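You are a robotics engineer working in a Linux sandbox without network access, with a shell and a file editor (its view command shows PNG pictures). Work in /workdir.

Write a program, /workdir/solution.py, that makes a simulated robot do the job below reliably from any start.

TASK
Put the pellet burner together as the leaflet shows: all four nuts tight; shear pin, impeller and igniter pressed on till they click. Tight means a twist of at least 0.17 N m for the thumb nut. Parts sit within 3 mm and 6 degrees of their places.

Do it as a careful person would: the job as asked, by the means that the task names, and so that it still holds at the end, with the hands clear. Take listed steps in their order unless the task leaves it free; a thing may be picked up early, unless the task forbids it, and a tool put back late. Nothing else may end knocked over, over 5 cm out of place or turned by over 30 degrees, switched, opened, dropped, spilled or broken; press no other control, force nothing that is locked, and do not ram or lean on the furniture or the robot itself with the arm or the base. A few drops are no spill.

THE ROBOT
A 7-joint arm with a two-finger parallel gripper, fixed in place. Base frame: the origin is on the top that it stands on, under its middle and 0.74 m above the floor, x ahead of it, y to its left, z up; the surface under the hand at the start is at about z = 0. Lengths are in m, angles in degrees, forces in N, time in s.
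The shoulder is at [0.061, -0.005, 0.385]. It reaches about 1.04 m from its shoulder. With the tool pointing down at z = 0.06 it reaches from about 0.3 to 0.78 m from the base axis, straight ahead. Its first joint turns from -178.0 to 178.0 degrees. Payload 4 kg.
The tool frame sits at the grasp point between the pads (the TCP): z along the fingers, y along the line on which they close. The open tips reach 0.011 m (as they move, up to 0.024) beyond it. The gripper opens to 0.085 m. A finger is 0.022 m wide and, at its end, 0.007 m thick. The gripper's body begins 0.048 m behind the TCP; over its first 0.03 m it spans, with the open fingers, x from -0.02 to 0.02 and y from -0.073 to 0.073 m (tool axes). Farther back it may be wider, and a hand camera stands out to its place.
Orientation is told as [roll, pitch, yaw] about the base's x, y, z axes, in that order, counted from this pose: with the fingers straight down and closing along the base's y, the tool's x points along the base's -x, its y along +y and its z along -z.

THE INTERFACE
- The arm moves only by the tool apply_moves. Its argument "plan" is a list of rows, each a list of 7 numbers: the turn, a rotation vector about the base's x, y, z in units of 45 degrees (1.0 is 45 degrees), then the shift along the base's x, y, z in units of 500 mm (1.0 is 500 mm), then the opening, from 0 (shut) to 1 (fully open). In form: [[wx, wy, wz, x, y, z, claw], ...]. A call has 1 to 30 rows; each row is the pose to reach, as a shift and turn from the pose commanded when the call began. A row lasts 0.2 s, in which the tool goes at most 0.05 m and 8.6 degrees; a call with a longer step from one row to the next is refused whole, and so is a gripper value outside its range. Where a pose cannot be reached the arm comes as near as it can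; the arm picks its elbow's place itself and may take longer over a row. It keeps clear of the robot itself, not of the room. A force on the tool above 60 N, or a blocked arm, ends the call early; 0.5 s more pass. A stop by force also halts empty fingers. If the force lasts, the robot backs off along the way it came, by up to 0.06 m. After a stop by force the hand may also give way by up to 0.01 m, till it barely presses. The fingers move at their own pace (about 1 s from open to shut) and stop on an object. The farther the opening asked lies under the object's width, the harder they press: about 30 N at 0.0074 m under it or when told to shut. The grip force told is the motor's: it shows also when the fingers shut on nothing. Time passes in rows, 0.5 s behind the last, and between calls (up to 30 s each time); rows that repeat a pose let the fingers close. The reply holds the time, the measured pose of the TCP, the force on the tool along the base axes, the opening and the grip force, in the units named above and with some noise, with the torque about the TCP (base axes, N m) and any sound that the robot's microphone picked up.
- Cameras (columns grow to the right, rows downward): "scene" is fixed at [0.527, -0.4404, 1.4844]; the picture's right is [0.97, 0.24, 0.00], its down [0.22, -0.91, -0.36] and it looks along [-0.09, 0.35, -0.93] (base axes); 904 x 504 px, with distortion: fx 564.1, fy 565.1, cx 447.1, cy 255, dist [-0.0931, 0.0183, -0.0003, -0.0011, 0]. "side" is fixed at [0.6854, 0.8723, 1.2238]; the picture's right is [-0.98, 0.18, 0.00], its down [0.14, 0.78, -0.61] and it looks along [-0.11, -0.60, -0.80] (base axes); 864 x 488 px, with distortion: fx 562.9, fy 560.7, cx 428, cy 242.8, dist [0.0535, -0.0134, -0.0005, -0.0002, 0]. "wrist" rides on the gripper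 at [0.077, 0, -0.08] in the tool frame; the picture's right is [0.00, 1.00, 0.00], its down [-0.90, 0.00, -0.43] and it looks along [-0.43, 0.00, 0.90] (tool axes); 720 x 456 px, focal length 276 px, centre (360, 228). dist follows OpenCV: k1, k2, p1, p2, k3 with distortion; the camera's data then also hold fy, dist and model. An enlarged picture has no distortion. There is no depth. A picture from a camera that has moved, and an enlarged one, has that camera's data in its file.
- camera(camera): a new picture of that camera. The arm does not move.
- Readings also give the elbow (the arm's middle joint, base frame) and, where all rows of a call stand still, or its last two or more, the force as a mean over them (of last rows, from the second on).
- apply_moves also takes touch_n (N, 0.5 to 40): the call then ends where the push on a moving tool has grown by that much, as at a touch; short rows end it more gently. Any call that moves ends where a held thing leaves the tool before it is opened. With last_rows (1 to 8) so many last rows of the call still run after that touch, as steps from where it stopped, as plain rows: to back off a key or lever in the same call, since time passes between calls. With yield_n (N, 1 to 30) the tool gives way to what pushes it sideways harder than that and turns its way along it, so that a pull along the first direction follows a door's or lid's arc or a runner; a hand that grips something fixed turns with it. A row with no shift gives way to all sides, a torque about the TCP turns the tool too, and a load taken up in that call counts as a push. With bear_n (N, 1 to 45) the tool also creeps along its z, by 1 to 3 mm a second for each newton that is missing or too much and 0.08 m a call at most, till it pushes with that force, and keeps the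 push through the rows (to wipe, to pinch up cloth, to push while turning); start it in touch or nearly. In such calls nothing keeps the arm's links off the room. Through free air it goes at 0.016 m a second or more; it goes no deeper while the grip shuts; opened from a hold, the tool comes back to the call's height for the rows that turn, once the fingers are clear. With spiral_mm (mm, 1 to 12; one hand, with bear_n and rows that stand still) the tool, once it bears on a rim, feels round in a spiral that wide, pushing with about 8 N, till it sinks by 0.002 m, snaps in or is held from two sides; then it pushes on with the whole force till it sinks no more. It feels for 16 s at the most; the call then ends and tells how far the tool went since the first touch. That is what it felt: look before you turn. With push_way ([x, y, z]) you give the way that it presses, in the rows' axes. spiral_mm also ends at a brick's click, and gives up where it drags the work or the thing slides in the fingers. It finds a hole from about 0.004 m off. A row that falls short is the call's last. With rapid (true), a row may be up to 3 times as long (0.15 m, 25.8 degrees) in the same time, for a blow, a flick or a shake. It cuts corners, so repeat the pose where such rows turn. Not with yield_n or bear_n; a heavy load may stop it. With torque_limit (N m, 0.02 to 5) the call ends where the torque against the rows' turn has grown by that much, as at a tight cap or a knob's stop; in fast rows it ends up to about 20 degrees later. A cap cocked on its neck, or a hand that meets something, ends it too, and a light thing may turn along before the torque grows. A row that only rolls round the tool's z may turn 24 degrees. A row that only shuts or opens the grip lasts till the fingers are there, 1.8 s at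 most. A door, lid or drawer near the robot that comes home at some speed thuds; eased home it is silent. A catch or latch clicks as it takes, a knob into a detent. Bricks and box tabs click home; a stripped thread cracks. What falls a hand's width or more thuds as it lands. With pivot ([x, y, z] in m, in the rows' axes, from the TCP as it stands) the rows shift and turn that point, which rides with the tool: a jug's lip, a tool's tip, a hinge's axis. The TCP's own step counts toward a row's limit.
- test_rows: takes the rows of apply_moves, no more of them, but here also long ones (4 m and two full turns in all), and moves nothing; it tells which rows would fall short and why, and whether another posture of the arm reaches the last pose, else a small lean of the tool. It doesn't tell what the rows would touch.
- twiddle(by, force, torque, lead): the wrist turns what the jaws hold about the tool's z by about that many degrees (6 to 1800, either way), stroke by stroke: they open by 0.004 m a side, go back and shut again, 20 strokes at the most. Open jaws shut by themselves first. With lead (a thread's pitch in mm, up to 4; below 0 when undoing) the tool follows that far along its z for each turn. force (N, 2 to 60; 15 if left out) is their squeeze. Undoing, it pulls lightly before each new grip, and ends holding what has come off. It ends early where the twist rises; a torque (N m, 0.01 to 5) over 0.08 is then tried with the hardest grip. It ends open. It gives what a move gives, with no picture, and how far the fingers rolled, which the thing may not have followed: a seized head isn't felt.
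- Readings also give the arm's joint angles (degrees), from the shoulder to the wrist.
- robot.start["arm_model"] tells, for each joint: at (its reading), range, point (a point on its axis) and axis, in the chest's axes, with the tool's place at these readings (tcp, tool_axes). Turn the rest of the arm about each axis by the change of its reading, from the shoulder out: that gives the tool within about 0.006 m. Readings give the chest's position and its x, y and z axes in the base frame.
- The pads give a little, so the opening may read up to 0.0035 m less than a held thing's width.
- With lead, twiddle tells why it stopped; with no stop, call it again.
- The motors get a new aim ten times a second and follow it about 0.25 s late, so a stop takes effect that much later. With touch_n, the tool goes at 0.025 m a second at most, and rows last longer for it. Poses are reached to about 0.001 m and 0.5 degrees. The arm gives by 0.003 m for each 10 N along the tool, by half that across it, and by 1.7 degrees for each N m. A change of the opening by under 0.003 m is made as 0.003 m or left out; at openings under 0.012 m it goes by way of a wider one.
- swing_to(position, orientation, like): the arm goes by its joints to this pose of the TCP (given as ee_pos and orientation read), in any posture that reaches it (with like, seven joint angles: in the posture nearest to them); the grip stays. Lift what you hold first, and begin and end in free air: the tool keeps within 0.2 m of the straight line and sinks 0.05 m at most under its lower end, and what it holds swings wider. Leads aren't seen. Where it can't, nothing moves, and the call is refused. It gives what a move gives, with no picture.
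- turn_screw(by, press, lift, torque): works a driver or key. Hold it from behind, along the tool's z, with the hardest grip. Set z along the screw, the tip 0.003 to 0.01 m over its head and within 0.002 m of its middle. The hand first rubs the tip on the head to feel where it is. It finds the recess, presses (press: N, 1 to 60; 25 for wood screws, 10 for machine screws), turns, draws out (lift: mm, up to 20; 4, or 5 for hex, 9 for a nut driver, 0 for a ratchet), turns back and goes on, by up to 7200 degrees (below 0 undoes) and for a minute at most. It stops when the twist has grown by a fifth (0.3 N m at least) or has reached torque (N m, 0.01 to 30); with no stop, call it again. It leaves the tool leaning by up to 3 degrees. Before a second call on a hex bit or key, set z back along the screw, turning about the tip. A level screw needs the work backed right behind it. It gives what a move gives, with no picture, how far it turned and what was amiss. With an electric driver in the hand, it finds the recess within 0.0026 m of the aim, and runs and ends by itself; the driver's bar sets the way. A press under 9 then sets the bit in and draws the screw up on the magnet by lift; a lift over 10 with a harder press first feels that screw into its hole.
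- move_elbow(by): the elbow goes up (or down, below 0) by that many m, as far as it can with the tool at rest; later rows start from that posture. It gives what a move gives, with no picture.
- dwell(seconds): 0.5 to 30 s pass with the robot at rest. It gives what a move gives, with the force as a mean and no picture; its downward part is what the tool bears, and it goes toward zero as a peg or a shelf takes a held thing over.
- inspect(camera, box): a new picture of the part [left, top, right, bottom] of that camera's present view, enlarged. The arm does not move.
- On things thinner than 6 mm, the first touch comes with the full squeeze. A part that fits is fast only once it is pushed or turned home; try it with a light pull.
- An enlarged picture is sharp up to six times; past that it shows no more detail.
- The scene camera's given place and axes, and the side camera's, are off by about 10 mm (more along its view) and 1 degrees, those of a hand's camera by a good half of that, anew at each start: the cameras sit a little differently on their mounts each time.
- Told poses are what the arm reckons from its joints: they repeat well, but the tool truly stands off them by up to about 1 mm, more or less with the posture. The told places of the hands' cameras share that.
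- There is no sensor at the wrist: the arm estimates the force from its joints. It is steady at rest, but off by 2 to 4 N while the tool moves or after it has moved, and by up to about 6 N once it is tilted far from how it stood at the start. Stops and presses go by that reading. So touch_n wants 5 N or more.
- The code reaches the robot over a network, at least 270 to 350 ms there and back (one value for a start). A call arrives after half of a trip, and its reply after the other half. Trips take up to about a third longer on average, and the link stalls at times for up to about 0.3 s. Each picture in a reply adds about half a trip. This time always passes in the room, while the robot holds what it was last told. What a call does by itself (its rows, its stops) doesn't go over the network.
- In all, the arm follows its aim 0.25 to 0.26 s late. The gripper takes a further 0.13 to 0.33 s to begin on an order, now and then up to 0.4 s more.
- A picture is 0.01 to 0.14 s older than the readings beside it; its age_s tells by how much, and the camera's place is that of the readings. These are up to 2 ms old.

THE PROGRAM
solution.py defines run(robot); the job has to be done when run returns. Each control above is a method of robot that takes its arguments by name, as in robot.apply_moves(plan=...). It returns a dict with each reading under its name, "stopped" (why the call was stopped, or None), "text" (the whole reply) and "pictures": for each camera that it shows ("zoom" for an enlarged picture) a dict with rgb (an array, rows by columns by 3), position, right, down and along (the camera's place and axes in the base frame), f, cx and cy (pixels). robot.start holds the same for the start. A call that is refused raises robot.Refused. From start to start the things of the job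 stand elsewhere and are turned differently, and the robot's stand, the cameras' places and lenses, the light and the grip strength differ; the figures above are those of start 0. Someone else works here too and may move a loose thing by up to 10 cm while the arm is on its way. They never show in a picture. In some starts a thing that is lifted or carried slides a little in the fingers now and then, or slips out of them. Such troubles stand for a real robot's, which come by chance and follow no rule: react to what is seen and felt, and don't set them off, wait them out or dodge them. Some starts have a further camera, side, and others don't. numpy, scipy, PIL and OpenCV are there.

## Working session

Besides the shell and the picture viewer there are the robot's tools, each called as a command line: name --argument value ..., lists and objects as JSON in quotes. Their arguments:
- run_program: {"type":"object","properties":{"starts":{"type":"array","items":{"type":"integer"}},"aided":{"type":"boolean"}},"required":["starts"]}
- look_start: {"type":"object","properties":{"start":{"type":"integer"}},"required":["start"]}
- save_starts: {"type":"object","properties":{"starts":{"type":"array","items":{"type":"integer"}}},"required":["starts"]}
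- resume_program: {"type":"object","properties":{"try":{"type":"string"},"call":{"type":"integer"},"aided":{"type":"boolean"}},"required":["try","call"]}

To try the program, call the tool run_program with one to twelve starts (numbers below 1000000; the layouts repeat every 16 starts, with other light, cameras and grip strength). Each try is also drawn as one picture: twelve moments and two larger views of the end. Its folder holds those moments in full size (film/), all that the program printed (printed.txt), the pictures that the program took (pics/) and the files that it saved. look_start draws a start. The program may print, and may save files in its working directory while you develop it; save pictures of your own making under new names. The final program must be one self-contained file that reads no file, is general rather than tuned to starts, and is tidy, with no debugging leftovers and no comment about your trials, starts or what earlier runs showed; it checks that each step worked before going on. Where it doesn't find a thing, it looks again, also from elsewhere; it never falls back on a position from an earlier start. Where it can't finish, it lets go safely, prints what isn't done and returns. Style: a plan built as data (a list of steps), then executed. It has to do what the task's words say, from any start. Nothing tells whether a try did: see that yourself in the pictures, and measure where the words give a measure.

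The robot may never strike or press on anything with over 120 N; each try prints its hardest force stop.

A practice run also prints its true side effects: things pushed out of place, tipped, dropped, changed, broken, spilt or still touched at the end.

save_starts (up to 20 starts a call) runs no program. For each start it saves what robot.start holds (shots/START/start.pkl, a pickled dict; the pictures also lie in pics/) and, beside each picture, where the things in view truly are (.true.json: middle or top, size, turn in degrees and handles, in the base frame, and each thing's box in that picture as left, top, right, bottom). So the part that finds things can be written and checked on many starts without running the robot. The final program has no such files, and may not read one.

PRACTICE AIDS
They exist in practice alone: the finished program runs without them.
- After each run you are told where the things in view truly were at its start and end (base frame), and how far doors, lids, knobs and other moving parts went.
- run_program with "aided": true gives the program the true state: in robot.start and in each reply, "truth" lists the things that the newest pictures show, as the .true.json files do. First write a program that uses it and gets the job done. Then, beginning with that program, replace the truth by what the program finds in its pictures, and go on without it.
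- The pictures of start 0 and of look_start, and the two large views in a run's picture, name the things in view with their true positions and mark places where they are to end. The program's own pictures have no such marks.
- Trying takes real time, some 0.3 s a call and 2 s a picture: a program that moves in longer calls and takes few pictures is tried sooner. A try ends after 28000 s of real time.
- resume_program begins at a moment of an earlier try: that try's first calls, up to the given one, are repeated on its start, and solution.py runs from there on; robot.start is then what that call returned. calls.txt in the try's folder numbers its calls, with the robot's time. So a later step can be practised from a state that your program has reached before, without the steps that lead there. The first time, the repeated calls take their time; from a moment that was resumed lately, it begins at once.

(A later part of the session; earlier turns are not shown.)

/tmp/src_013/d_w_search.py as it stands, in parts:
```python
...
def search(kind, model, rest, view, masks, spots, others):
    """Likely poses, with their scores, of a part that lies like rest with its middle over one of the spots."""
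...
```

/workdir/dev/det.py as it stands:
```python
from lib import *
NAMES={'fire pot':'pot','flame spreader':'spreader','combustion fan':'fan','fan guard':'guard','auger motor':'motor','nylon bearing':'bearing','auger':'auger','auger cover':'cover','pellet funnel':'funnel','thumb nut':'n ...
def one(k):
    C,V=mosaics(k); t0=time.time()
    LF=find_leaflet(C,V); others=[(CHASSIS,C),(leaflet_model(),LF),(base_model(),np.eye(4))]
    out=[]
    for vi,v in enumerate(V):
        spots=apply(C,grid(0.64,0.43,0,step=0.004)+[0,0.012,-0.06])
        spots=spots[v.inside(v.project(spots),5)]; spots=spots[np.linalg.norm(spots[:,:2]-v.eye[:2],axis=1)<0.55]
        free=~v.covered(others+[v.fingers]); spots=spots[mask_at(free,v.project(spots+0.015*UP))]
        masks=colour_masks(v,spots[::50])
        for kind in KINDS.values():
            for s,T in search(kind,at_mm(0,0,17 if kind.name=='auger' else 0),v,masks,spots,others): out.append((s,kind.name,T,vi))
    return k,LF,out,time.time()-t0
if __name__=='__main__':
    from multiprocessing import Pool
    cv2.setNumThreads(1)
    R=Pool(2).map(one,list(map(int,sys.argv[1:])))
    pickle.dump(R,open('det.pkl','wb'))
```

```bash
cd /workdir; ls runs; ls runs/014_start0 runs/014_start0/film; ls dev pics; cat runs/014_start0/printed.txt | head -50; cat dev/plan.py dev/base.py dev/lg.sh
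```

```text
002_start0
003_start1
004_start1
005_start1
006_start0
006_start1
006_start2
006_start3
007_start10
007_start11
007_start12
007_start13
007_start14
007_start15
007_start4
007_start5
007_start6
007_start7
007_start8
007_start9
008_start1
009_start0
009_start1
009_start2
009_start3
010_start0
010_start1
010_start2
011_start0
011_start1
011_start10
011_start4
011_start6
011_start8
012_start0
012_start1
012_start2
012_start4
012_start6
012_start8
013_start0
013_start2
013_start4
013_start6
013_start8
013_start9
014_start0
014_start3
014_start5
014_start8
015_start0
runs/014_start0:
calls.txt
film
film.png
log.txt
pics
printed.txt
solution.py

runs/014_start0/film:
00_0s.png
01_32s.png
02_55s.png
03_105s.png
04_132s.png
05_169s.png
06_200s.png
07_269s.png
08_342s.png
09_427s.png
10_527s.png
11_623s.png
dev:
base.py
build.sh
cal.pkl
cal.py
ch1.pkl
ch1.py
ch2.pkl
ch2.py
ch3.pkl
ch3.py
det.pkl
det.py
det2.py
ed.sh
geo.py
joint.py
kin.py
lg.sh
lib.py
mont.py
obst.py
ortho.py
parts.pkl
parts1.py
parts2.py
parts3.py
parts4.py
parts5.py
plan.py
shapefit.py
sub.py
t.py
z_log.py
z_nonuts.py
z_short.py
z_small.py
z_survey.py

pics:
m.png
spreader: the fingers did not close on the spreader
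spreader: the spreader was not where it had been
The burner is put together.
from lib import *
from det import NAMES
NAMES=dict(NAMES,**{'igniter rod':'igniter','shear pin':'pin'})
CAL=pickle.load(open('/workdir/dev/cal.pkl','rb')); DET={r[0]:r for r in pickle.load(open('/workdir/dev/det.pkl','rb'))}
class FakeHand: pass
def world(k):
    st=pickle.load(open(f'/workdir/shots/{k}/start.pkl','rb'))
    kin=Kinematics(st); b=Bench(kin,CAL[k][0])
    b.leaflet=DET[k][1] if k in DET else b.chassis@at_mm(0,220,-60)
    for t in truth(k):
        if t['name'] not in NAMES: continue
        K=KINDS[NAMES[t['name']]]; T=pose(yaw=t['yaw']); T=shifted(T,t['centre']-apply(T,K.model.middle))
        if K.name not in('auger','pin','igniter'): T[2,3]=0
        if any(o.kind is K and apart(o.pose,T)<0.01 for o in b.things): continue
        b.things.append(Thing(K,T))
    ig=b.named('igniter')[0].pose
    b.things.append(Thing(KINDS['stand'],ig@inverse(IN_STAND['igniter'])))
    if k in DET:
        c=[(s,T) for s,n,T,v in DET[k][2] if n=='rest']
        if c: b.things.append(Thing(KINDS['rest'],max(c,key=lambda x:x[0])[1]))
    b.things.append(Thing(KINDS['mug'],b.chassis@at_mm(-525,350,-60)))
    h=FakeHand(); h.bench=b; h.kinematics=kin
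    return b,h
def desc(h): 
    return f"t{tool_tilt(h.tool):.0f}"+("P" if abs(h.width-0.026)<1e-4 else "")+(f"r{angle_between(h.tool,h.coming):.0f}" if angle_between(h.tool,h.coming)>1 else '')
def do(b,f):
    s=''; step=f.step
    for _ in range(5):
        c=f.choose()
        if c is None:
            th=b.named(step.part)[0]
            try: tool,shift=best_push(b,th)
            except Trouble: return s+'NONE',None
            th.pose=shifted(th.pose,shift-0.006*unit(shift)); s+='PUSH>'; continue
        th,h,op=c
        c,rel=f.release_for(th,h,{})
        s+=desc(h)+(f"o{(op-h.width)*500:.0f}" if op-h.width<0.013 else '')
        if rel: 
            th.pose=f.seat()@rel.turn
            if step.part=='nut':
                th.pose=shifted(th.pose,6*MM*UP)
                try: st=best_stroke(b,th); s+=f"s{15*(len(st)-1)}l{tool_tilt(st[0]):.0f}"
                except Trouble: s+='NOSTROKE'
                th.pose=shifted(th.pose,-6*MM*UP)
            th.seated=inverse(b.chassis)@th.pose
            return s+(f"d{rel.drop}" if rel.drop else '')+(f"c{c:.0f}" if c>1.5 else ''),th
        _,rest,stays=best_rest(th.kind,h); th.pose=pose(th.middle*[1,1,0])@rest
        th.pose,_=parking_place(b,th,h,rest,f.fitting_holds(th) if stays else []); s+=f'>PARK{tilt_of(rest):.0f}>'; f.parkings+=1
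        if not stays:
            r=min(th.kind.rests,key=lambda r:abs(tilt_of(r)-tilt_of(th.pose))); ax=unit(np.cross(UP,th.pose[:3,2]))
            T=turned(th.pose,ax*(tilt_of(r)-tilt_of(th.pose)),th.middle); th.pose=T; th.pose=shifted(T,-th.corners[:,2].min()*UP)
    return s+'LOOP',None
def one(k,prep=None):
    b,h=world(k); out=[]; t0=time.time()
    for step in PLAN:
        f=Fitter(h,None,step)
        if not b.named(step.part): continue
        if prep: prep(b,step)
        s,th=do(b,f)
        if th is None and b.named(step.part):
            th=b.named(step.part)[0]; th.pose=f.seat(); th.seated=inverse(b.chassis)@th.pose
        out.append(step.part[:3]+':'+s)
    return f"{k} {time.time()-t0:.0f}s "+' '.join(out)
if __name__=='__main__':
    from multiprocessing import Pool
    for r in Pool(2).imap(one,list(map(int,sys.argv[1:])) or range(16)): print(r,flush=True)
import numpy as np, cv2, pickle, time
from scipy.spatial.transform import Rotation as Rot
R0=np.diag([-1.,1.,-1.])
def rot_of(o): return Rot.from_euler('xyz',o,degrees=True).as_matrix()@R0
def ori_of(R): return Rot.from_matrix(R@R0.T).as_euler('xyz',degrees=True)
def down(yaw): return rot_of([0,0,yaw])
CAM=np.array([0.077,0,-0.08]); CAX=np.array([[0,1,0],[-0.9021,0,-0.4316],[-0.4316,0,0.9021]]).T
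def look_pose(eye,target,up):
    """tool pose with the wrist camera at eye looking at target; up = picture's up"""
    a=np.array(target,float)-eye; a/=np.linalg.norm(a)
    d=-np.array(up,float); d-=a*(a@d); d/=np.linalg.norm(d)
    r=np.cross(d,a)
    R=np.stack([r,d,a],1)@CAX.T
    return np.array(eye)-R@CAM,R
class Arm:
    def __init__(s,robot):
        s.r=robot; s.last=robot.start; s.sync(); s.g=min(1,s.last['grip_width']/0.085)
    def sync(s):
        s.p=np.array(s.last['ee_pos']); s.R=rot_of(s.last['orientation'])
    def move(s,p=None,R=None,g=None,step=0.045,astep=8,hold=0,**kw):
        p=s.p if p is None else np.array(p,float); R=s.R if R is None else R; g=s.g if g is None else g
        while True:
            d=p-s.p; w=Rot.from_matrix(R@s.R.T).as_rotvec(degrees=True)
            n=max(1,int(np.ceil(max(np.linalg.norm(d)/step,np.linalg.norm(w)/astep))))
            m=min(n,30-hold)
            rows=[list(w*k/n/45)+list(d*k/n/0.5)+[g] for k in range(1,m+1)]
            if m==n: rows+=[rows[-1]]*hold
            s.last=s.r.apply_moves(plan=[[float(v) for v in r] for r in rows],**kw); s.g=g
            if s.last['stopped']:
                print('STOP',s.last['stopped']); s.sync(); return s.last
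            s.p=s.p+d*m/n; s.R=Rot.from_rotvec(w*m/n,degrees=True).as_matrix()@s.R
            if m==n: return s.last
    def swing(s,p,R,**kw):
        s.last=s.r.swing_to(position=[float(v) for v in p],orientation=[float(v) for v in ori_of(R)],**kw); s.sync(); return s.last
#!/bin/bash
# lg.sh run start [grep -v pattern]: the log without the call lines
grep -v '^\[[0-9]* [0-9]*s\]    \. ' /workdir/runs/$1_start$2/log.txt | cut -c1-${3:-190}
```

View /workdir/start0/pics/000_scene.png

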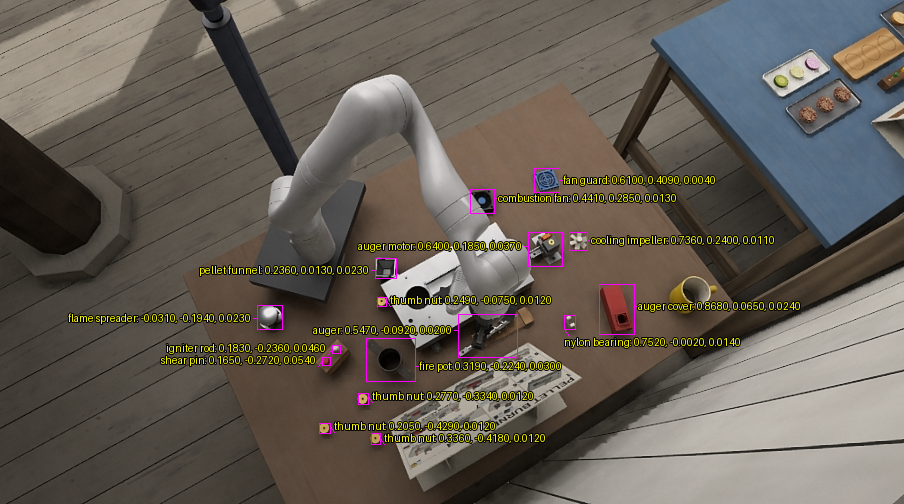

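```bash
cd /workdir; ls runs/002_start0/pics runs/003_start1/pics runs/004_start1/pics | head -80; ls runs/002_start0 runs/003_start1; ls /tmp/*.png | head -50
```

```text
runs/002_start0/pics:
000_scene.json
000_scene.png
000_side.json
000_side.png
000_wrist.json
000_wrist.png
002_wrist.json
002_wrist.png
003_zoom.json
003_zoom.png
004_zoom.json
004_zoom.png
005_zoom.json
005_zoom.png
006_zoom.json
006_zoom.png
007_zoom.json
007_zoom.png
008_zoom.json
008_zoom.png
010_zoom.json
010_zoom.png
011_zoom.json
011_zoom.png
012_zoom.json
012_zoom.png
013_zoom.json
013_zoom.png
014_zoom.json
014_zoom.png
015_zoom.json
015_zoom.png

runs/003_start1/pics:
000_scene.json
000_scene.png
000_side.json
000_side.png
000_wrist.json
000_wrist.png
003_wrist.json
003_wrist.png

runs/004_start1/pics:
000_scene.json
000_scene.png
000_side.json
000_side.png
000_wrist.json
000_wrist.png
003_wrist.json
003_wrist.png
008_wrist.json
008_wrist.png
012_wrist.json
012_wrist.png
016_zoom.json
016_zoom.png
021_zoom.json
021_zoom.png
026_zoom.json
026_zoom.png
031_zoom.json
031_zoom.png
036_zoom.json
036_zoom.png
041_zoom.json
041_zoom.png
046_zoom.json
046_zoom.png
051_zoom.json
051_zoom.png
056_zoom.json
056_zoom.png
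061_zoom.json
061_zoom.png
066_zoom.json
066_zoom.png
071_zoom.json
runs/002_start0:
calls.txt
film
film.png
pics
printed.txt
solution.py

runs/003_start1:
calls.txt
film
film.png
pics
printed.txt
solution.py
/tmp/a.png
/tmp/au-1_0.png
/tmp/au-1_180.png
/tmp/au1_0.png
/tmp/au1_180.png
/tmp/b.png
/tmp/bearing.png
/tmp/c.png
/tmp/cover.png
/tmp/d.png
/tmp/e.png
/tmp/fan.png
/tmp/funnel.png
/tmp/guard.png
/tmp/impeller.png
/tmp/leaf0.png
/tmp/leaf1.png
/tmp/leaf2.png
/tmp/m.png
/tmp/motor.png
/tmp/nut.png
/tmp/sc0.png
/tmp/sc1.png
/tmp/sc2.png
/tmp/sc3.png
/tmp/spreader.png
/tmp/t.png
```

View /workdir/runs/002_start0/pics/003_zoom.png

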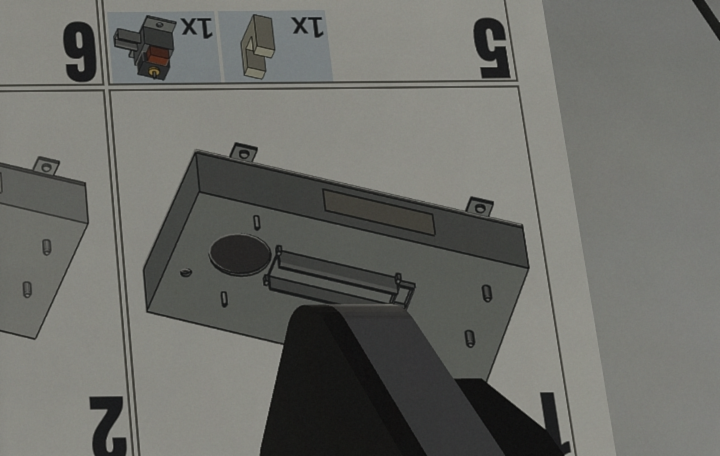

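View /tmp/leaf2.png

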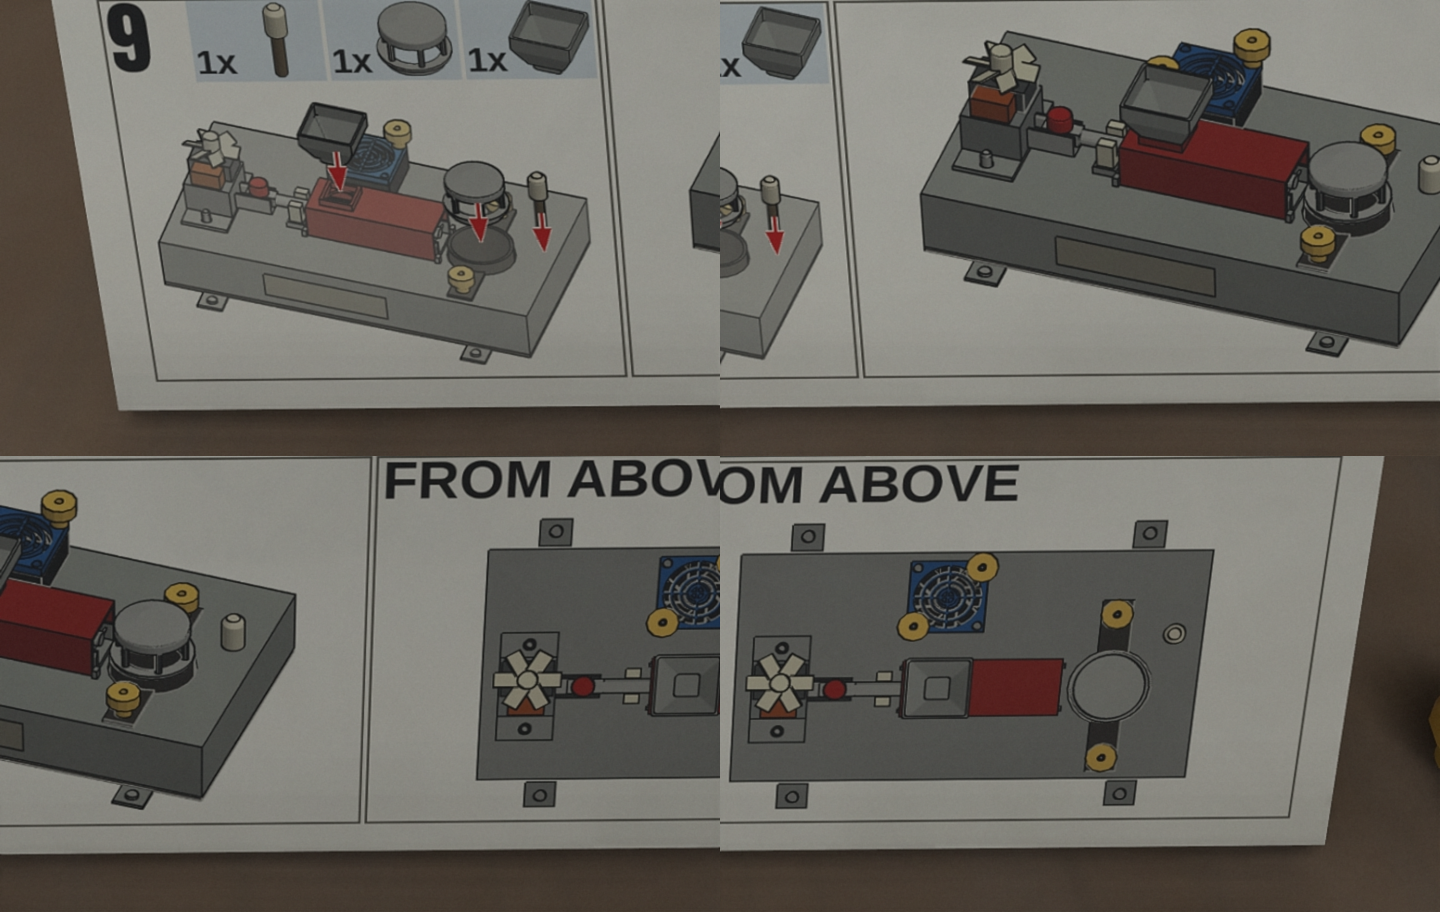

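View /tmp/leaf1.png

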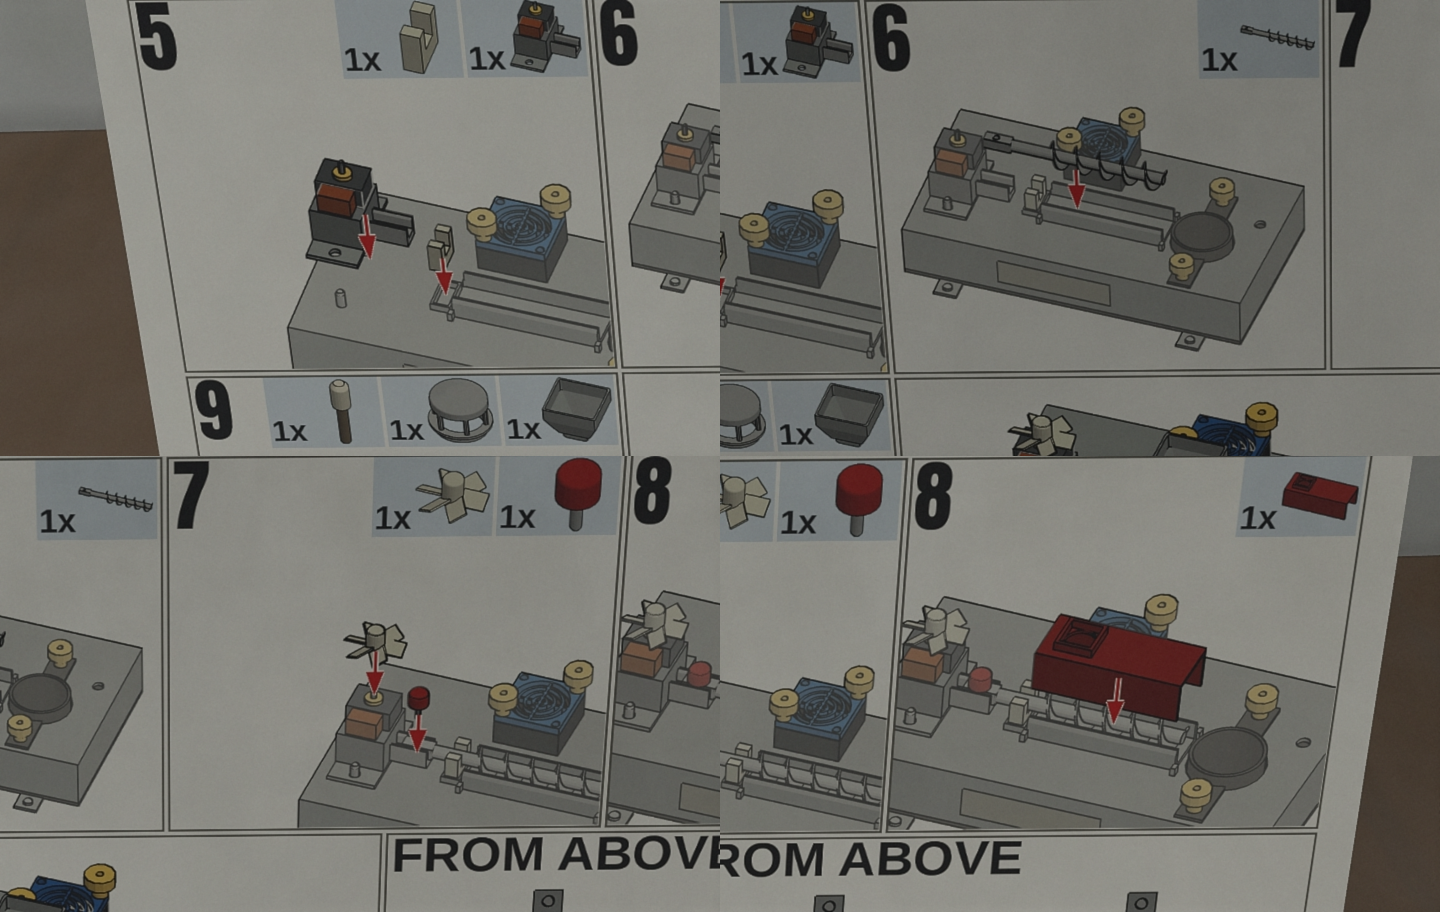

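```bash
cd /workdir; for k in 3 5 8; do echo "=== $k"; dev/lg.sh 014 $k 200 | grep -n -A40 '== pin' | head -70; done
```

```text
=== 3
41:[203 338s] choose == pin hold (2.2 1.9 45.6 | [-0. -8.] -140.0) w 18 cost 0.7 open 32 cpu 3
42-[210 354s] refit pin 1.28 (200.6 -622.1 37.7 | [0.4 0.2] -121.9) d[ 0.13 -0.25 -0.27] r[ 0.08 -0.06 -0.51] vs-truth [-0.49 -0.05 -1.09] yaw 0 tilt 0 
43-[215 363s] gauge d[-2.7  -0.05  1.77] r[-0.28 -2.62  0.13] m [0.75 0.71] vs-truth [-0.43  2.1  -1.74] yaw 0 tilt 0 
44-[220 374s] gauge d[-0.05  0.03 -0.12] r[-0.17 -0.26  0.06] m [0.66 0.71] vs-truth [-0.25  1.71 -1.77] yaw 0 tilt 3 
45-[221 374s] sight_seat d[-0.06  0.52  0.2 ] r[ 0.    0.   -0.58] mouth [-0.16  0.12] m [0.73 0.22] 
46-[224 379s] sink by 11.3 -> 16.7 off [-0.18 -0.09] 
47-[226 388s] sink by -4.8 -> 7.7 off [-4.36  0.92] 
48-[229 391s] sink by 9.3 -> 4.2 off [-0.13 -0.3 ] 
49-[232 394s] check sits pin 0.93 (-101.9 -15.7 10.5 | [-0.3 -0.2] -20.3) d[ 1.22 -0.37  4.07] r[-0.12  0.37 -0.  ] vs-truth [-0.18  3.02 -2.39] yaw -0 tilt 9 
50-[243 416s] PRINT pin: the pin does not click
51-[252 430s] refit pin 0.72 (277.3 -76.8 69.0 | [-0.3 -0.3] -109.6) d[-2.65  0.36  0.19] r[-0.08 -0.11  0.44] vs-truth [-1.59  3.2  -3.76] yaw 0 tilt 13 
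52-[252 430s] PRINT pin: the pin does not sit in its place
53:[252 430s] choose == pin hold (2.5 1.4 45.6 | [ 0. -8.] -150.0) w 18 cost 0.7 open 32 cpu 6
54-[255 440s] refit pin 0.86 (277.5 -76.3 69.2 | [-0.2 -0.3] -109.3) d[0.22 0.51 0.17] r[-0.   -0.07  0.28] vs-truth [-1.38  3.71 -3.6 ] yaw -0 tilt 13 
55-[260 449s] gauge d[19.82  6.91 -0.51] r[-9.86 16.71 -1.25] m [0.5  0.84] vs-truth [ -2.28 -14.16  -5.98] yaw 0 tilt 6 
56-[264 460s] PRINT pin: a move was stopped: stopped in row 1: the force on the tool changed by as much as was asked; the commanded pose now lies on the row's line, as far along as the tool got
57-[266 467s] PRINT pin: a move was stopped: stopped in row 2: the force on the tool changed by as much as was asked; the commanded pose now lies on the row's line, as far along as the tool got
58-[272 481s] sink by 28.0 -> -69.5 off [147.89 377.81] 
59-[275 484s] refit pin 0.05 (428.4 300.2 -3.2 | [ 0.1 -0.1] -10.3) d[0. 0. 0.] r[0. 0. 0.] vs-truth [-42.64  -3.84   3.06] yaw -0 tilt 92 
60-[282 491s] refit cover 1.02 (540.4 190.9 0.4 | [-0.8 -0.4] 74.7) d[-0.72 -0.39 -0.32] r[-0.25 -0.01  0.01] vs-truth [ 0.01 -0.11 -0.19] yaw -0 tilt 0 
61-[282 491s] look_round [428.36 300.16  12.06] 
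62-[282 491s] lay_aside  
63:[282 491s] choose == pin hold (-23.2 -4.1 24.0 | [ 0. 70.] -170.0) w 18 cost 3.8 open 32 cpu 8
64-[287 510s] refit pin 1.10 (488.4 305.3 7.9 | [-89.9  53.2] 65.9) d[ 1.77  0.2  -0.68] r[ 0.97 -0.53 -0.33] vs-truth [ 2.22  0.35 -1.26] yaw -0 tilt 92 
65-[292 520s] gauge d[-0.42 -0.07 -0.38] r[ 0.03 -0.33  0.09] m [0.68 0.84] vs-truth [ 2.67  0.15 -0.99] yaw 0 tilt 92 
66-[297 538s] sink by 28.0 -> -66.0 off [155.22 365.13] 
67-[300 542s] refit pin 0.71 (432.5 290.9 1.7 | [-22.5  67.5] 91.3) d[-3.25  3.45  1.46] r[-0.59  0.46 -1.3 ] vs-truth [-0.42 -0.41 -2.28] yaw 0 tilt 92 
68-[300 542s] lay_aside  cpu 7
69:[300 542s] choose == pin hold (-11.9 -2.1 45.7 | [ -0. -40.] 10.0) w 18 cost 3.0 open 32 cpu 9
70-[306 568s] refit pin 0.60 (436.1 296.2 4.3 | [-32.1  70. ] 81.3) d[3.65 5.28 2.57] r[-4.21 -3.57  0.93] vs-truth [ 2.76  5.08 -1.09] yaw 0 tilt 92 
71-[311 577s] PRINT pin: the fingers did not close on the pin
72:[311 577s] choose == pin hold (-17.9 -3.2 31.6 | [ 0. 70.] -170.0) w 18 cost 3.2 open 32 cpu 19
73-[317 612s] refit pin 0.93 (444.7 292.0 6.3 | [-61.8  67.8] 56.0) d[ 8.62 -4.19  1.96] r[-9.99 -5.4  11.82] vs-truth [ 0.66 -1.56 -2.09] yaw 0 tilt 92 
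74-[317 612s] PRINT pin: the pin needs another hold
75:[317 612s] choose == pin hold (-19.5 -3.4 28.0 | [ 0. 70.] -170.0) w 18 cost 3.6 open 32 cpu 14
76-[323 632s] refit pin 1.08 (445.9 292.8 7.2 | [-69.7  64.3] 48.9) d[1.14 0.81 0.97] r[-1.18 -1.16  2.69] vs-truth [ 1.27 -1.22 -1.56] yaw -0 tilt 92 
77-[328 641s] gauge d[ 0.37 -0.18 -1.7 ] r[ 2.6  -0.03 -0.92] m [0.83 0.69] vs-truth [ 0.01  0.01 -0.62] yaw 0 tilt 92 
78-[333 660s] sink by 28.0 -> -64.3 off [155.76 365.98] 
79-[336 663s] refit pin 0.69 (436.0 291.9 2.3 | [-27.4  65.9] 86.9) d[-0.31  3.59  0.36] r[ 0.33 -1.74 -0.47] vs-truth [-0.26 -0.59 -1.72] yaw -0 tilt 92 
80-[336 663s] lay_aside  cpu 8
81:[336 663s] choose == pin hold (-10.1 -1.8 46.4 | [ -0. -16.] 10.0) w 18 cost 3.0 open 32 cpu 9
82-[342 689s] refit pin 0.75 (436.6 292.5 3.2 | [-36.8  65. ] 76.7) d[0.69 0.54 0.88] r[-1.11 -3.94 -0.16] vs-truth [ 0.15  0.07 -1.59] yaw -0 tilt 92 
83-[347 698s] gauge d[ 4.44 -0.64 -1.7 ] r[ 2.01 15.77  0.81] m [0.68 0.73] vs-truth [ 0.01  0.84 -2.04] yaw 0 tilt 92 
84-[353 718s] sink by 28.0 -> -65.4 off [184.97 395.54] 
85-[356 721s] refit pin 0.65 (466.9 319.9 1.1 | [-26.5  65.9] 87.5) d[1.39 1.97 0.22] r[ 0.98 -1.49 -0.77] vs-truth [ 0.75 -1.61 -2.85] yaw 0 tilt 92 
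86-[356 721s] lay_aside  cpu 7
87:[356 721s] choose == pin hold (-10.1 -1.8 46.4 | [ -0. -16.] 10.0) w 18 cost 2.9 open 32 cpu 9
88-[362 737s] refit pin 0.74 (466.9 321.0 2.6 | [-34.4  67.1] 79.6) d[-0.    1.16  1.45] r[-2.87 -3.08  0.8 ] vs-truth [ 0.33 -0.32 -2.42] yaw -0 tilt 92 
89-[367 746s] gauge d[ 4.63  0.01 -2.44] r[-0.01 15.22  0.06] m [0.68 0.7 ] vs-truth [-0.3   0.36 -1.26] yaw 0 tilt 92 
90-[373 766s] sink by 28.0 -> -65.2 off [155.48 395.73] 
91-[376 770s] refit pin 0.67 (436.0 319.5 1.9 | [-28.5  65.1] 85.4) d[0.   1.46 0.81] r[ 1.22 -2.3  -0.95] vs-truth [ 0.81  0.02 -2.09] yaw 0 tilt 92 
92-[376 770s] lay_aside  cpu 8
93:[376 770s] choose == pin hold (-9.7 -3.5 46.5 | [  0. -16.] 20.0) w 18 cost 3.0 open 32 cpu 8
94-[382 785s] refit pin 0.70 (434.7 320.2 2.2 | [-28.7  66.3] 83.1) d[-1.24  0.62  0.27] r[-1.3   0.   -2.07] vs-truth [ 0.02  1.   -2.1 ] yaw 0 tilt 92 
95-[387 794s] gauge d[ 2.59 -0.14  0.11] r[-0.29 16.48  0.07] m [0.77 0.7 ] vs-truth [ 0.34 -0.02 -4.59] yaw -0 tilt 92 
96-[393 814s] sink by 28.0 -> -66.6 off [185.69 395.64] 
97-[396 817s] refit pin 0.73 (464.9 317.1 1.6 | [-41.   61.2] 67.5) d[-1.27 -0.89  1.93] r[-2.57 -0.04 -3.38] vs-truth [ 0.44 -0.84 -2.92] yaw 0 tilt 92 
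98-[396 817s] lay_aside  cpu 8
99:[396 817s] choose == pin hold (-17.1 -6.2 31.6 | [ 0. 70.] -160.0) w 18 cost 3.0 open 32 cpu 22
100-[402 856s] refit pin 0.63 (465.8 317.0 1.9 | [-46.2  62.5] 63.6) d[ 0.86 -0.07  0.33] r[-3.53 -1.28  2.1 ] vs-truth [ 0.73 -0.91 -3.54] yaw -0 tilt 92 
101-[407 865s] gauge d[-0.61 -0.23 -5.46] r[ -0.01 -12.79   0.12] m [0.81 0.69] vs-truth [ 0.58 -1.29 -1.32] yaw 0 tilt 92 
102-[407 865s] PRINT pin: the pin cannot be held so that it fits
103-[412 883s] sink by 28.0 -> -65.0 off [148.59 363.88] 
104-[415 886s] refit pin 0.73 (429.1 286.5 1.8 | [-38.3  58.9] 43.9) d[0.   0.26 0.49] r[0.73 0.04 0.11] vs-truth [ 0.06 -1.2  -1.95] yaw -0 tilt 92 
105-[415 886s] lay_aside  cpu 7
106:[415 886s] choose == pin hold (-10.5 -3.8 46.1 | [  0. -45.] 20.0) w 18 cost 2.9 open 32 cpu 7
107-[421 911s] refit pin 0.03 (429.1 286.5 1.8 | [-38.3  58.9] 43.9) d[0. 0. 0.] r[-0.  0. -0.] vs-truth [ 1.06 53.8  -1.95] yaw -0 tilt 92 
108-[428 922s] refit cover 1.03 (540.5 191.2 0.1 | [-0.8 -0.3] 74.8) d[ 0.14  0.22 -0.32] r[-0.08  0.04  0.06] vs-truth [ 0.17  0.14 -0.51] yaw -0 tilt 0 
109-[431 928s] refit pin 1.01 (427.7 232.1 10.9 | [-103.4   40.8] -44.5) d[-1.    0.54  2.18] r[-3.1  -3.55 -2.15] vs-truth [0.02 0.29 0.97] yaw -0 tilt 92 
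110-[431 928s] look_round [429.06 300.8    7.05] 
=== 5
49:[188 335s] choose == pin hold (0.4 2.0 46.5 | [ -0. -30.] -100.0) w 18 cost 2.5 open 32 cpu 10
50-[195 357s] refit pin 1.20 (228.6 -525.7 37.3 | [0.1 0.1] -106.7) d[-0.98 -0.74  0.22] r[ 0.11  0.1  -1.12] vs-truth [ 0.6   0.27 -1.44] yaw 0 tilt 0 
51-[200 367s] gauge d[-0.61 -0.31  0.01] r[ 0.07 -0.47 -0.23] m [0.71 0.79] vs-truth [1.08 0.27 0.25] yaw 0 tilt 0 
52-[204 379s] PRINT pin: a move was stopped: stopped in row 1: the force on the tool changed by as much as was asked; the commanded pose now lies on the row's line, as far along as the tool got
53-[206 386s] PRINT pin: a move was stopped: stopped in row 2: the force on the tool changed by as much as was asked; the commanded pose now lies on the row's line, as far along as the tool got
54-[213 408s] sink by 28.0 -> -57.7 off [-253.26  398.64] 
55-[216 411s] refit pin 0.64 (33.8 422.5 9.8 | [74.3 -7.6] 129.8) d[6.89 1.03 1.  ] r[-2.97  3.07  6.58] vs-truth [5.46 1.39 4.8 ] yaw -0 tilt 92 
56-[216 411s] lay_aside  
57:[216 411s] choose == pin hold (0.0 19.0 31.9 | [ 0. 70.] 90.0) w 18 cost 3.3 open 32 cpu 17
58-[222 443s] refit pin 0.60 (35.7 421.4 13.5 | [79.1 -7.6] 128.3) d[ 1.94 -1.05  3.78] r[-2.91  3.84 -0.67] vs-truth [7.73 0.37 7.34] yaw 0 tilt 92 
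59-[227 453s] PRINT pin: the fingers did not close on the pin
60:[227 453s] choose == pin hold (3.2 17.9 31.6 | [ 0. 70.] 80.0) w 18 cost 3.3 open 32 cpu 18
61-[230 473s] refit pin 0.80 (31.7 425.6 13.7 | [82.8 -7.2] 122.3) d[-3.98  4.13  0.13] r[-2.33  2.78 -5.51] vs-truth [5.67 3.4  6.52] yaw 0 tilt 92 
62-[235 483s] PRINT pin: the fingers did not close on the pin
63:[235 483s] choose == pin hold (3.2 18.3 31.8 | [ 0. 70.] 80.0) w 18 cost 3.5 open 32 cpu 14
64-[238 499s] refit pin 0.84 (29.9 427.5 14.4 | [85.2 -7.2] 120.2) d[-1.83  1.98  0.7 ] r[-1.05  2.11 -1.67] vs-truth [5.12 3.02 6.59] yaw 0 tilt 92 
65-[243 509s] PRINT pin: the fingers did not close on the pin
66:[243 509s] choose == pin hold (3.3 18.8 32.0 | [ 0. 70.] 80.0) w 18 cost 3.6 open 32 cpu 12
67-[246 524s] refit pin 1.00 (26.2 428.7 12.0 | [87.1 -7.1] 119.2) d[-3.7   1.18 -2.38] r[-1.05  1.58 -0.69] vs-truth [3.54 1.06 3.7 ] yaw 0 tilt 92 
68-[250 531s] PRINT pin: the pin did not come up
69-[253 534s] refit pin 0.83 (32.1 434.3 20.4 | [84.6 -8.2] 119.0) d[ 4.79  5.7  -6.45] r[ 2.36 -1.63 -0.74] vs-truth [12.48  6.44 12.78] yaw -0 tilt 92 
70:[253 534s] choose == pin hold (3.2 18.4 31.8 | [ 0. 70.] 80.0) w 18 cost 3.5 open 32 cpu 11
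71-[256 549s] refit pin 0.83 (28.8 432.3 17.4 | [85.  -7.9] 118.2) d[-3.28 -1.95 -3.08] r[-0.51  0.12 -0.73] vs-truth [9.3  4.33 9.61] yaw 0 tilt 92 
72-[261 558s] PRINT pin: the fingers did not close on the pin
73:[261 558s] choose == pin hold (3.3 18.5 31.8 | [ 0. 70.] 80.0) w 18 cost 3.6 open 32 cpu 11
74-[264 571s] refit pin 0.95 (24.0 430.2 12.8 | [86.9 -8.9] 118.0) d[-4.8  -2.13 -4.55] r[0.35 2.37 0.17] vs-truth [4.52 2.23 4.54] yaw 0 tilt 92 
75-[268 581s] PRINT pin: the pin did not come up
76-[271 584s] refit pin 0.01 (24.4 430.0 66.2 | [86.9 -9.1] 118.0) d[0. 0. 0.] r[0. 0. 0.] vs-truth [-40.08 -27.93  57.96] yaw 0 tilt 92 
77-[278 594s] look_round [ 37.92 437.07  66.96] 
78:[278 594s] choose == pin hold (-21.0 3.7 25.0 | [ -0. -90.] -10.0) w 18 cost 4.2 open 32 cpu 8
79-[283 616s] refit pin 1.17 (90.0 473.6 8.3 | [110.1  32.8] 1.1) d[-1.5  -0.83  0.26] r[-0.04 -3.44 -0.32] vs-truth [-0.3  -0.44 -1.47] yaw 0 tilt 92 
80-[288 625s] gauge d[-0.48 -0.56 -0.6 ] r[ 0.    1.26 -0.87] m [0.81 0.74] vs-truth [ 0.03 -0.35 -0.82] yaw 0 tilt 93 
81-[294 650s] sink by 28.0 -> -64.7 off [-15.69 406.7 ] 
82-[297 654s] refit pin 0.91 (263.9 430.2 4.6 | [44.4 69.1] 52.1) d[-0.51  0.71  2.81] r[ 2.38 10.07 -0.4 ] vs-truth [-0.04 -0.04 -1.89] yaw 0 tilt 92 
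83-[297 654s] lay_aside  cpu 8
84:[297 654s] choose == pin hold (-18.0 3.2 31.6 | [ 0. 70.] 170.0) w 18 cost 3.4 open 32 cpu 21
85-[303 687s] refit pin 1.14 (261.8 430.9 6.3 | [66.5 64.3] 79.1) d[-2.08  0.64  1.67] r[-0.48  7.35 -0.17] vs-truth [-1.92  0.56 -2.17] yaw 0 tilt 92 
86-[303 687s] PRINT pin: the pin needs another hold
87:[303 687s] choose == pin hold (-18.8 3.7 28.4 | [26.1 76.3] -159.3) w 18 cost 4.7 open 33 cpu 13
88-[306 702s] refit pin 1.16 (261.9 430.3 6.1 | [68.2 62.6] 80.8) d[ 0.05 -0.55 -0.2 ] r[1.54 0.05 0.26] vs-truth [-1.87  0.07 -2.39] yaw -0 tilt 92 
89-[306 702s] PRINT pin: the pin needs another hold
90-[306 702s] PRINT Stopped, as the pin could not be fitted. Not fitted: pin, cover, igniter, spreader, funnel.
91-[307 705s] END rss 367 cpu 191
=== 8
55:[199 375s] choose == pin hold (2.5 2.9 46.2 | [ -0. -35.] -130.0) w 18 cost 2.9 open 32 cpu 7
56-[206 395s] refit pin 1.06 (162.9 -508.4 37.2 | [0.6 0. ] -88.7) d[-1.18  0.99  0.36] r[ 0.05  0.07 -1.3 ] vs-truth [ 0.77  0.56 -1.52] yaw 0 tilt 0 
57-[211 404s] gauge d[-0.88  0.04 -0.37] r[ 0.02  0.73 -0.07] m [0.66 0.77] vs-truth [ 0.32 -0.41  0.22] yaw 0 tilt 0 
58-[212 409s] PRINT pin: there is no free way
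59-[213 415s] PRINT pin: there is no free way
60-[214 423s] PRINT pin: there is no free way
61-[215 430s] PRINT pin: there is no free way
62-[216 435s] PRINT pin: there is no free way
63-[217 440s] PRINT pin: there is no free way
64-[218 446s] PRINT pin: there is no free way
65-[219 451s] PRINT pin: there is no free way
66-[220 456s] PRINT pin: there is no free way
67-[221 461s] PRINT pin: there is no free way
68-[221 461s] PRINT Stopped, as the pin could not be fitted. Not fitted: pin, cover, igniter, spreader, funnel.
69-[225 472s] END rss 367 cpu 98
```

```bash
cd /workdir; grep -c spiral runs/01[0-4]*/log.txt; echo; for f in runs/01[1-4]*/log.txt; do awk -v f=$f '/choose ==/{part=$5} /spiral/{print f, part, substr($0,1,60)}' $f; done | head -40; echo; grep -h 'PRINT' runs/01[1-4]*/log.txt | sed 's/^\[[0-9]* [0-9]*s\] //' | cut -c1-70 | sort | uniq -c | sort -rn | head -50
```

```text
runs/010_start0/log.txt:0
runs/010_start1/log.txt:0
runs/010_start2/log.txt:0
runs/011_start0/log.txt:0
runs/011_start1/log.txt:0
runs/011_start10/log.txt:0
runs/011_start4/log.txt:0
runs/011_start6/log.txt:0
runs/011_start8/log.txt:0
runs/012_start0/log.txt:1
runs/012_start1/log.txt:1
runs/012_start2/log.txt:3
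runs/012_start4/log.txt:0
runs/012_start6/log.txt:15
runs/012_start8/log.txt:0
runs/013_start0/log.txt:0
runs/013_start2/log.txt:0
runs/013_start4/log.txt:0
runs/013_start6/log.txt:0
runs/013_start8/log.txt:0
runs/013_start9/log.txt:0
runs/014_start0/log.txt:1
runs/014_start3/log.txt:1
runs/014_start5/log.txt:0
runs/014_start8/log.txt:0

runs/012_start0/log.txt impeller [195 351s]    . apply_moves 2 {'bear_n': 8, 'spiral_mm': 3, 
runs/012_start1/log.txt bearing [98 196s]    . apply_moves 2 {'bear_n': 8, 'spiral_mm': 3, '
runs/012_start2/log.txt impeller [229 442s]    . apply_moves 2 {'bear_n': 8, 'spiral_mm': 3, 
runs/012_start2/log.txt impeller [239 468s]    . apply_moves 2 {'bear_n': 8, 'spiral_mm': 3, 
runs/012_start2/log.txt impeller [247 493s]    . apply_moves 2 {'bear_n': 8, 'spiral_mm': 3, 
runs/012_start6/log.txt impeller [209 376s]    . apply_moves 2 {'bear_n': 8, 'spiral_mm': 3, 
runs/012_start6/log.txt impeller [221 404s]    . apply_moves 2 {'bear_n': 8, 'spiral_mm': 3, 
runs/012_start6/log.txt impeller [231 431s]    . apply_moves 2 {'bear_n': 8, 'spiral_mm': 3, 
runs/012_start6/log.txt impeller [266 494s]    . apply_moves 2 {'bear_n': 8, 'spiral_mm': 3, 
runs/012_start6/log.txt impeller [277 522s]    . apply_moves 2 {'bear_n': 8, 'spiral_mm': 3, 
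runs/012_start6/log.txt impeller [288 550s]    . apply_moves 2 {'bear_n': 8, 'spiral_mm': 3, 
runs/012_start6/log.txt impeller [324 614s]    . apply_moves 2 {'bear_n': 8, 'spiral_mm': 3, 
runs/012_start6/log.txt impeller [336 643s]    . apply_moves 2 {'bear_n': 8, 'spiral_mm': 3, 
runs/012_start6/log.txt impeller [347 671s]    . apply_moves 2 {'bear_n': 8, 'spiral_mm': 3, 
runs/012_start6/log.txt impeller [383 734s]    . apply_moves 2 {'bear_n': 8, 'spiral_mm': 3, 
runs/012_start6/log.txt impeller [395 763s]    . apply_moves 2 {'bear_n': 8, 'spiral_mm': 3, 
runs/012_start6/log.txt impeller [404 788s]    . apply_moves 2 {'bear_n': 8, 'spiral_mm': 3, 
runs/012_start6/log.txt impeller [440 850s]    . apply_moves 2 {'bear_n': 8, 'spiral_mm': 3, 
runs/012_start6/log.txt impeller [449 876s]    . apply_moves 2 {'bear_n': 8, 'spiral_mm': 3, 
runs/012_start6/log.txt impeller [458 903s]    . apply_moves 2 {'bear_n': 8, 'spiral_mm': 3, 
runs/014_start0/log.txt pin [194 381s]    . apply_moves 2 {'bear_n': 8, 'spiral_mm': 3, 
runs/014_start3/log.txt pin [225 386s]    . apply_moves 2 {'bear_n': 8, 'spiral_mm': 3, 

     26 PRINT impeller: a move was stopped: stopped in row 1: the force on the
     15 PRINT auger: the auger cannot be fitted as it is held
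     10 PRINT pin: there is no free way
     10 PRINT pin: the pin cannot be fitted as it is held
      8 PRINT nut: there is no way to hold the nut
      7 PRINT auger: the auger needs another hold
      6 PRINT pin: the fingers did not close on the pin
      6 PRINT impeller: the impeller does not go in
      6 PRINT impeller: the impeller does not click
      6 PRINT fan: there is no way to hold the fan
      6 PRINT Stopped, as the pin could not be fitted. Not fitted: pin, cover,
      5 PRINT pin: the pin does not sit in its place
      5 PRINT nut: there is no free way
      5 PRINT cover: the fingers did not close on the cover
      5 PRINT Stopped, as the impeller could not be fitted. Not fitted: impell
      4 PRINT Stopped, as the auger could not be fitted. Not fitted: auger, im
      3 PRINT pot: the pot does not go in
      3 PRINT pin: the pin was not where it had been
      3 PRINT pin: the pin needs another hold
      3 PRINT pin: the pin does not click
      3 PRINT auger: a move was stopped: stopped in row 3: the held thing left
      2 PRINT pin: there is no room to lay the pin down
      2 PRINT pin: the pin does not go in
      2 PRINT pin: the pin did not come up
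      2 PRINT pin: a move was stopped: stopped in row 2: the force on the tool
      2 PRINT pin: a move was stopped: stopped in row 1: the force on the tool
      2 PRINT nut: the nut was not where it had been
      2 PRINT nut: the nut needs another hold
      2 PRINT nut: the fingers did not close on the nut
      2 PRINT impeller: a move was stopped: stopped in row 3: the force on the
      2 PRINT fan: the fan was not where it had been
      2 PRINT auger: there is no way to hold the auger
      1 PRINT spreader: the spreader was not where it had been
      1 PRINT spreader: the fingers did not close on the spreader
      1 PRINT pot: the pot was not where it had been
      1 PRINT pin: the pin cannot be held so that it fits
      1 PRINT pin: a swing was stopped: the held thing left the tool; the comm
      1 PRINT nut: the nut does not come tight
      1 PRINT nut: the nut did not come up
      1 PRINT nut: the nut cannot be fitted as it is held
      1 PRINT nut: a move was stopped: stopped in row 1: the force on the tool
      1 PRINT motor: a move was stopped: stopped in row 6: the held thing left
      1 PRINT guard: the guard cannot be fitted as it is held
      1 PRINT fan: the fingers did not close on the fan
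      1 PRINT fan: the fan is not seen in the fingers
      1 PRINT fan: a move was stopped: stopped in row 3: the force on the tool
      1 PRINT auger: there is no free way
      1 PRINT auger: a swing was stopped: the held thing left the tool; the co
      1 PRINT auger: a move was stopped: stopped in row 2: the held thing left
      1 PRINT The burner is put together.
```

```bash
cd /workdir; for f in runs/01[3-4]*/log.txt; do awk -v f=$f '/choose ==/{part=$5} /gauge/{print f, part, $0}' $f; done | python -c "
import sys,re
import numpy as np
for l in sys.stdin:
    m=re.search(r'd\[(.*?)\] r\[(.*?)\]',l); d=np.array(m[1].split(),float); r=np.array(m[2].split(),float)
    if np.linalg.norm(d)>2 or np.linalg.norm(r)>3: print(l[5:190].strip())
" | head -50; grep -h twiddle runs/013_start0/log.txt | head -5 | cut -c1-400; head -20 runs/014_start0/calls.txt | cut -c1-200
```

```text
013_start0/log.txt nut [220 919s] gauge d[ 0.   -5.29 -0.76] r[17.58  0.84 -0.62] m [0.86 0.82] vs-truth [0.41 0.54 0.33] yaw -0 tilt 1
013_start4/log.txt fan [60 141s] gauge d[-0.47 -1.62 -0.35] r[ 4.95 -0.21 -2.41] m [0.73 0.95] vs-truth [-1.3   0.16  0.3 ] yaw 0 tilt 0
013_start6/log.txt fan [65 137s] gauge d[0.31 0.08 2.65] r[-0.14  0.56 -0.01] m [0.73 0.93] vs-truth [-1.66  0.29  1.41] yaw -0 tilt 0
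013_start6/log.txt pin [472 1602s] gauge d[ 0.36 -1.44  0.77] r[-3.02 -2.13  0.04] m [0.79 0.75] vs-truth [-1.14 -0.58  0.9 ] yaw -0 tilt 178
013_start6/log.txt pin [506 1663s] gauge d[ 0.2  -1.33  0.75] r[-2.8  -2.23 -0.03] m [0.8  0.76] vs-truth [-1.44 -0.36  0.61] yaw 0 tilt 177
013_start9/log.txt nut [245 782s] gauge d[-1.9  -1.11  4.53] r[ 0.56  0.84 -1.48] m [0.95 0.71] vs-truth [-0.53 -1.26  0.11] yaw -0 tilt 18
013_start9/log.txt nut [250 792s] gauge d[-1.53 -0.03  0.84] r[ 0.15 -3.19 -0.52] m [0.96 0.72] vs-truth [-0.31 -0.37  0.06] yaw -0 tilt 3
014_start3/log.txt pin [215 363s] gauge d[-2.7  -0.05  1.77] r[-0.28 -2.62  0.13] m [0.75 0.71] vs-truth [-0.43  2.1  -1.74] yaw 0 tilt 0
014_start3/log.txt pin [260 449s] gauge d[19.82  6.91 -0.51] r[-9.86 16.71 -1.25] m [0.5  0.84] vs-truth [ -2.28 -14.16  -5.98] yaw 0 tilt 6
014_start3/log.txt pin [347 698s] gauge d[ 4.44 -0.64 -1.7 ] r[ 2.01 15.77  0.81] m [0.68 0.73] vs-truth [ 0.01  0.84 -2.04] yaw 0 tilt 92
014_start3/log.txt pin [367 746s] gauge d[ 4.63  0.01 -2.44] r[-0.01 15.22  0.06] m [0.68 0.7 ] vs-truth [-0.3   0.36 -1.26] yaw 0 tilt 92
014_start3/log.txt pin [387 794s] gauge d[ 2.59 -0.14  0.11] r[-0.29 16.48  0.07] m [0.77 0.7 ] vs-truth [ 0.34 -0.02 -4.59] yaw -0 tilt 92
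014_start3/log.txt pin [407 865s] gauge d[-0.61 -0.23 -5.46] r[ -0.01 -12.79   0.12] m [0.81 0.69] vs-truth [ 0.58 -1.29 -1.32] yaw 0 tilt 92
[145 326s]    . twiddle  {'by': 1800, 'force': 15, 'torque': 0.3, 'lead': 1.0} p [493.9  20.7 130.9] F [-0.  1.  0.] w 37.1 g 0 q [  36   50   52  111  -55   48 -160]  mean force: [-0.38, 1.63, 0.57] | fingers rolled: 930.0 | strokes: 6
[146 386s]    . twiddle  {'by': 1800, 'force': 15, 'torque': 0.3, 'lead': 1.0} p [493.3  22.2 129.9] F [-1. -1.  1.] w 36.5 g 0 q [  37   50   53  111  -55   48 -160]  mean force: [-0.85, -0.66, 0.81] | fingers rolled: 720.0 | strokes: 5
[147 447s]    . twiddle  {'by': 1800, 'force': 15, 'torque': 0.3, 'lead': 1.0} p [493.3  22.  129.9] F [0. 1. 0.] w 35.2 g 0 q [  28   44   38  111  -43   39 -106] STOP mean force: [0.28, 1.46, -0.02] | fingers rolled: 516.0 | strokes: 6 | stopped: the twist at the wrist rose to the torque asked for
[176 553s]    . twiddle  {'by': 1800, 'force': 15, 'torque': 0.3, 'lead': 1.0} p [493.6 -47.9 130.8] F [0. 2. 2.] w 35.2 g 0 q [  27   50   53  110  -55   50 -159]  mean force: [0.24, 2.21, 2.29] | fingers rolled: 930.0 | strokes: 6
[177 625s]    . twiddle  {'by': 1800, 'force': 15, 'torque': 0.3, 'lead': 1.0} p [493.5 -47.5 129.2] F [0. 0. 2.] w 35.2 g 0 q [  27   50   53  110  -55   49 -160]  mean force: [0.02, 0.08, 2.37] | fingers rolled: 900.0 | strokes: 6
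1 8.0 s swing_to
2 9.0 s apply_moves
3 9.2 s camera
4 16.8 s swing_to
5 17.8 s apply_moves
6 18.1 s camera
7 24.3 s swing_to
8 25.3 s apply_moves
9 25.6 s camera
10 31.8 s swing_to
11 32.8 s apply_moves
12 33.1 s camera
13 37.1 s swing_to
14 40.9 s swing_to
15 41.8 s apply_moves
16 42.1 s inspect
17 42.6 s inspect
18 43.0 s inspect
19 43.5 s inspect
20 47.3 s swing_to
```

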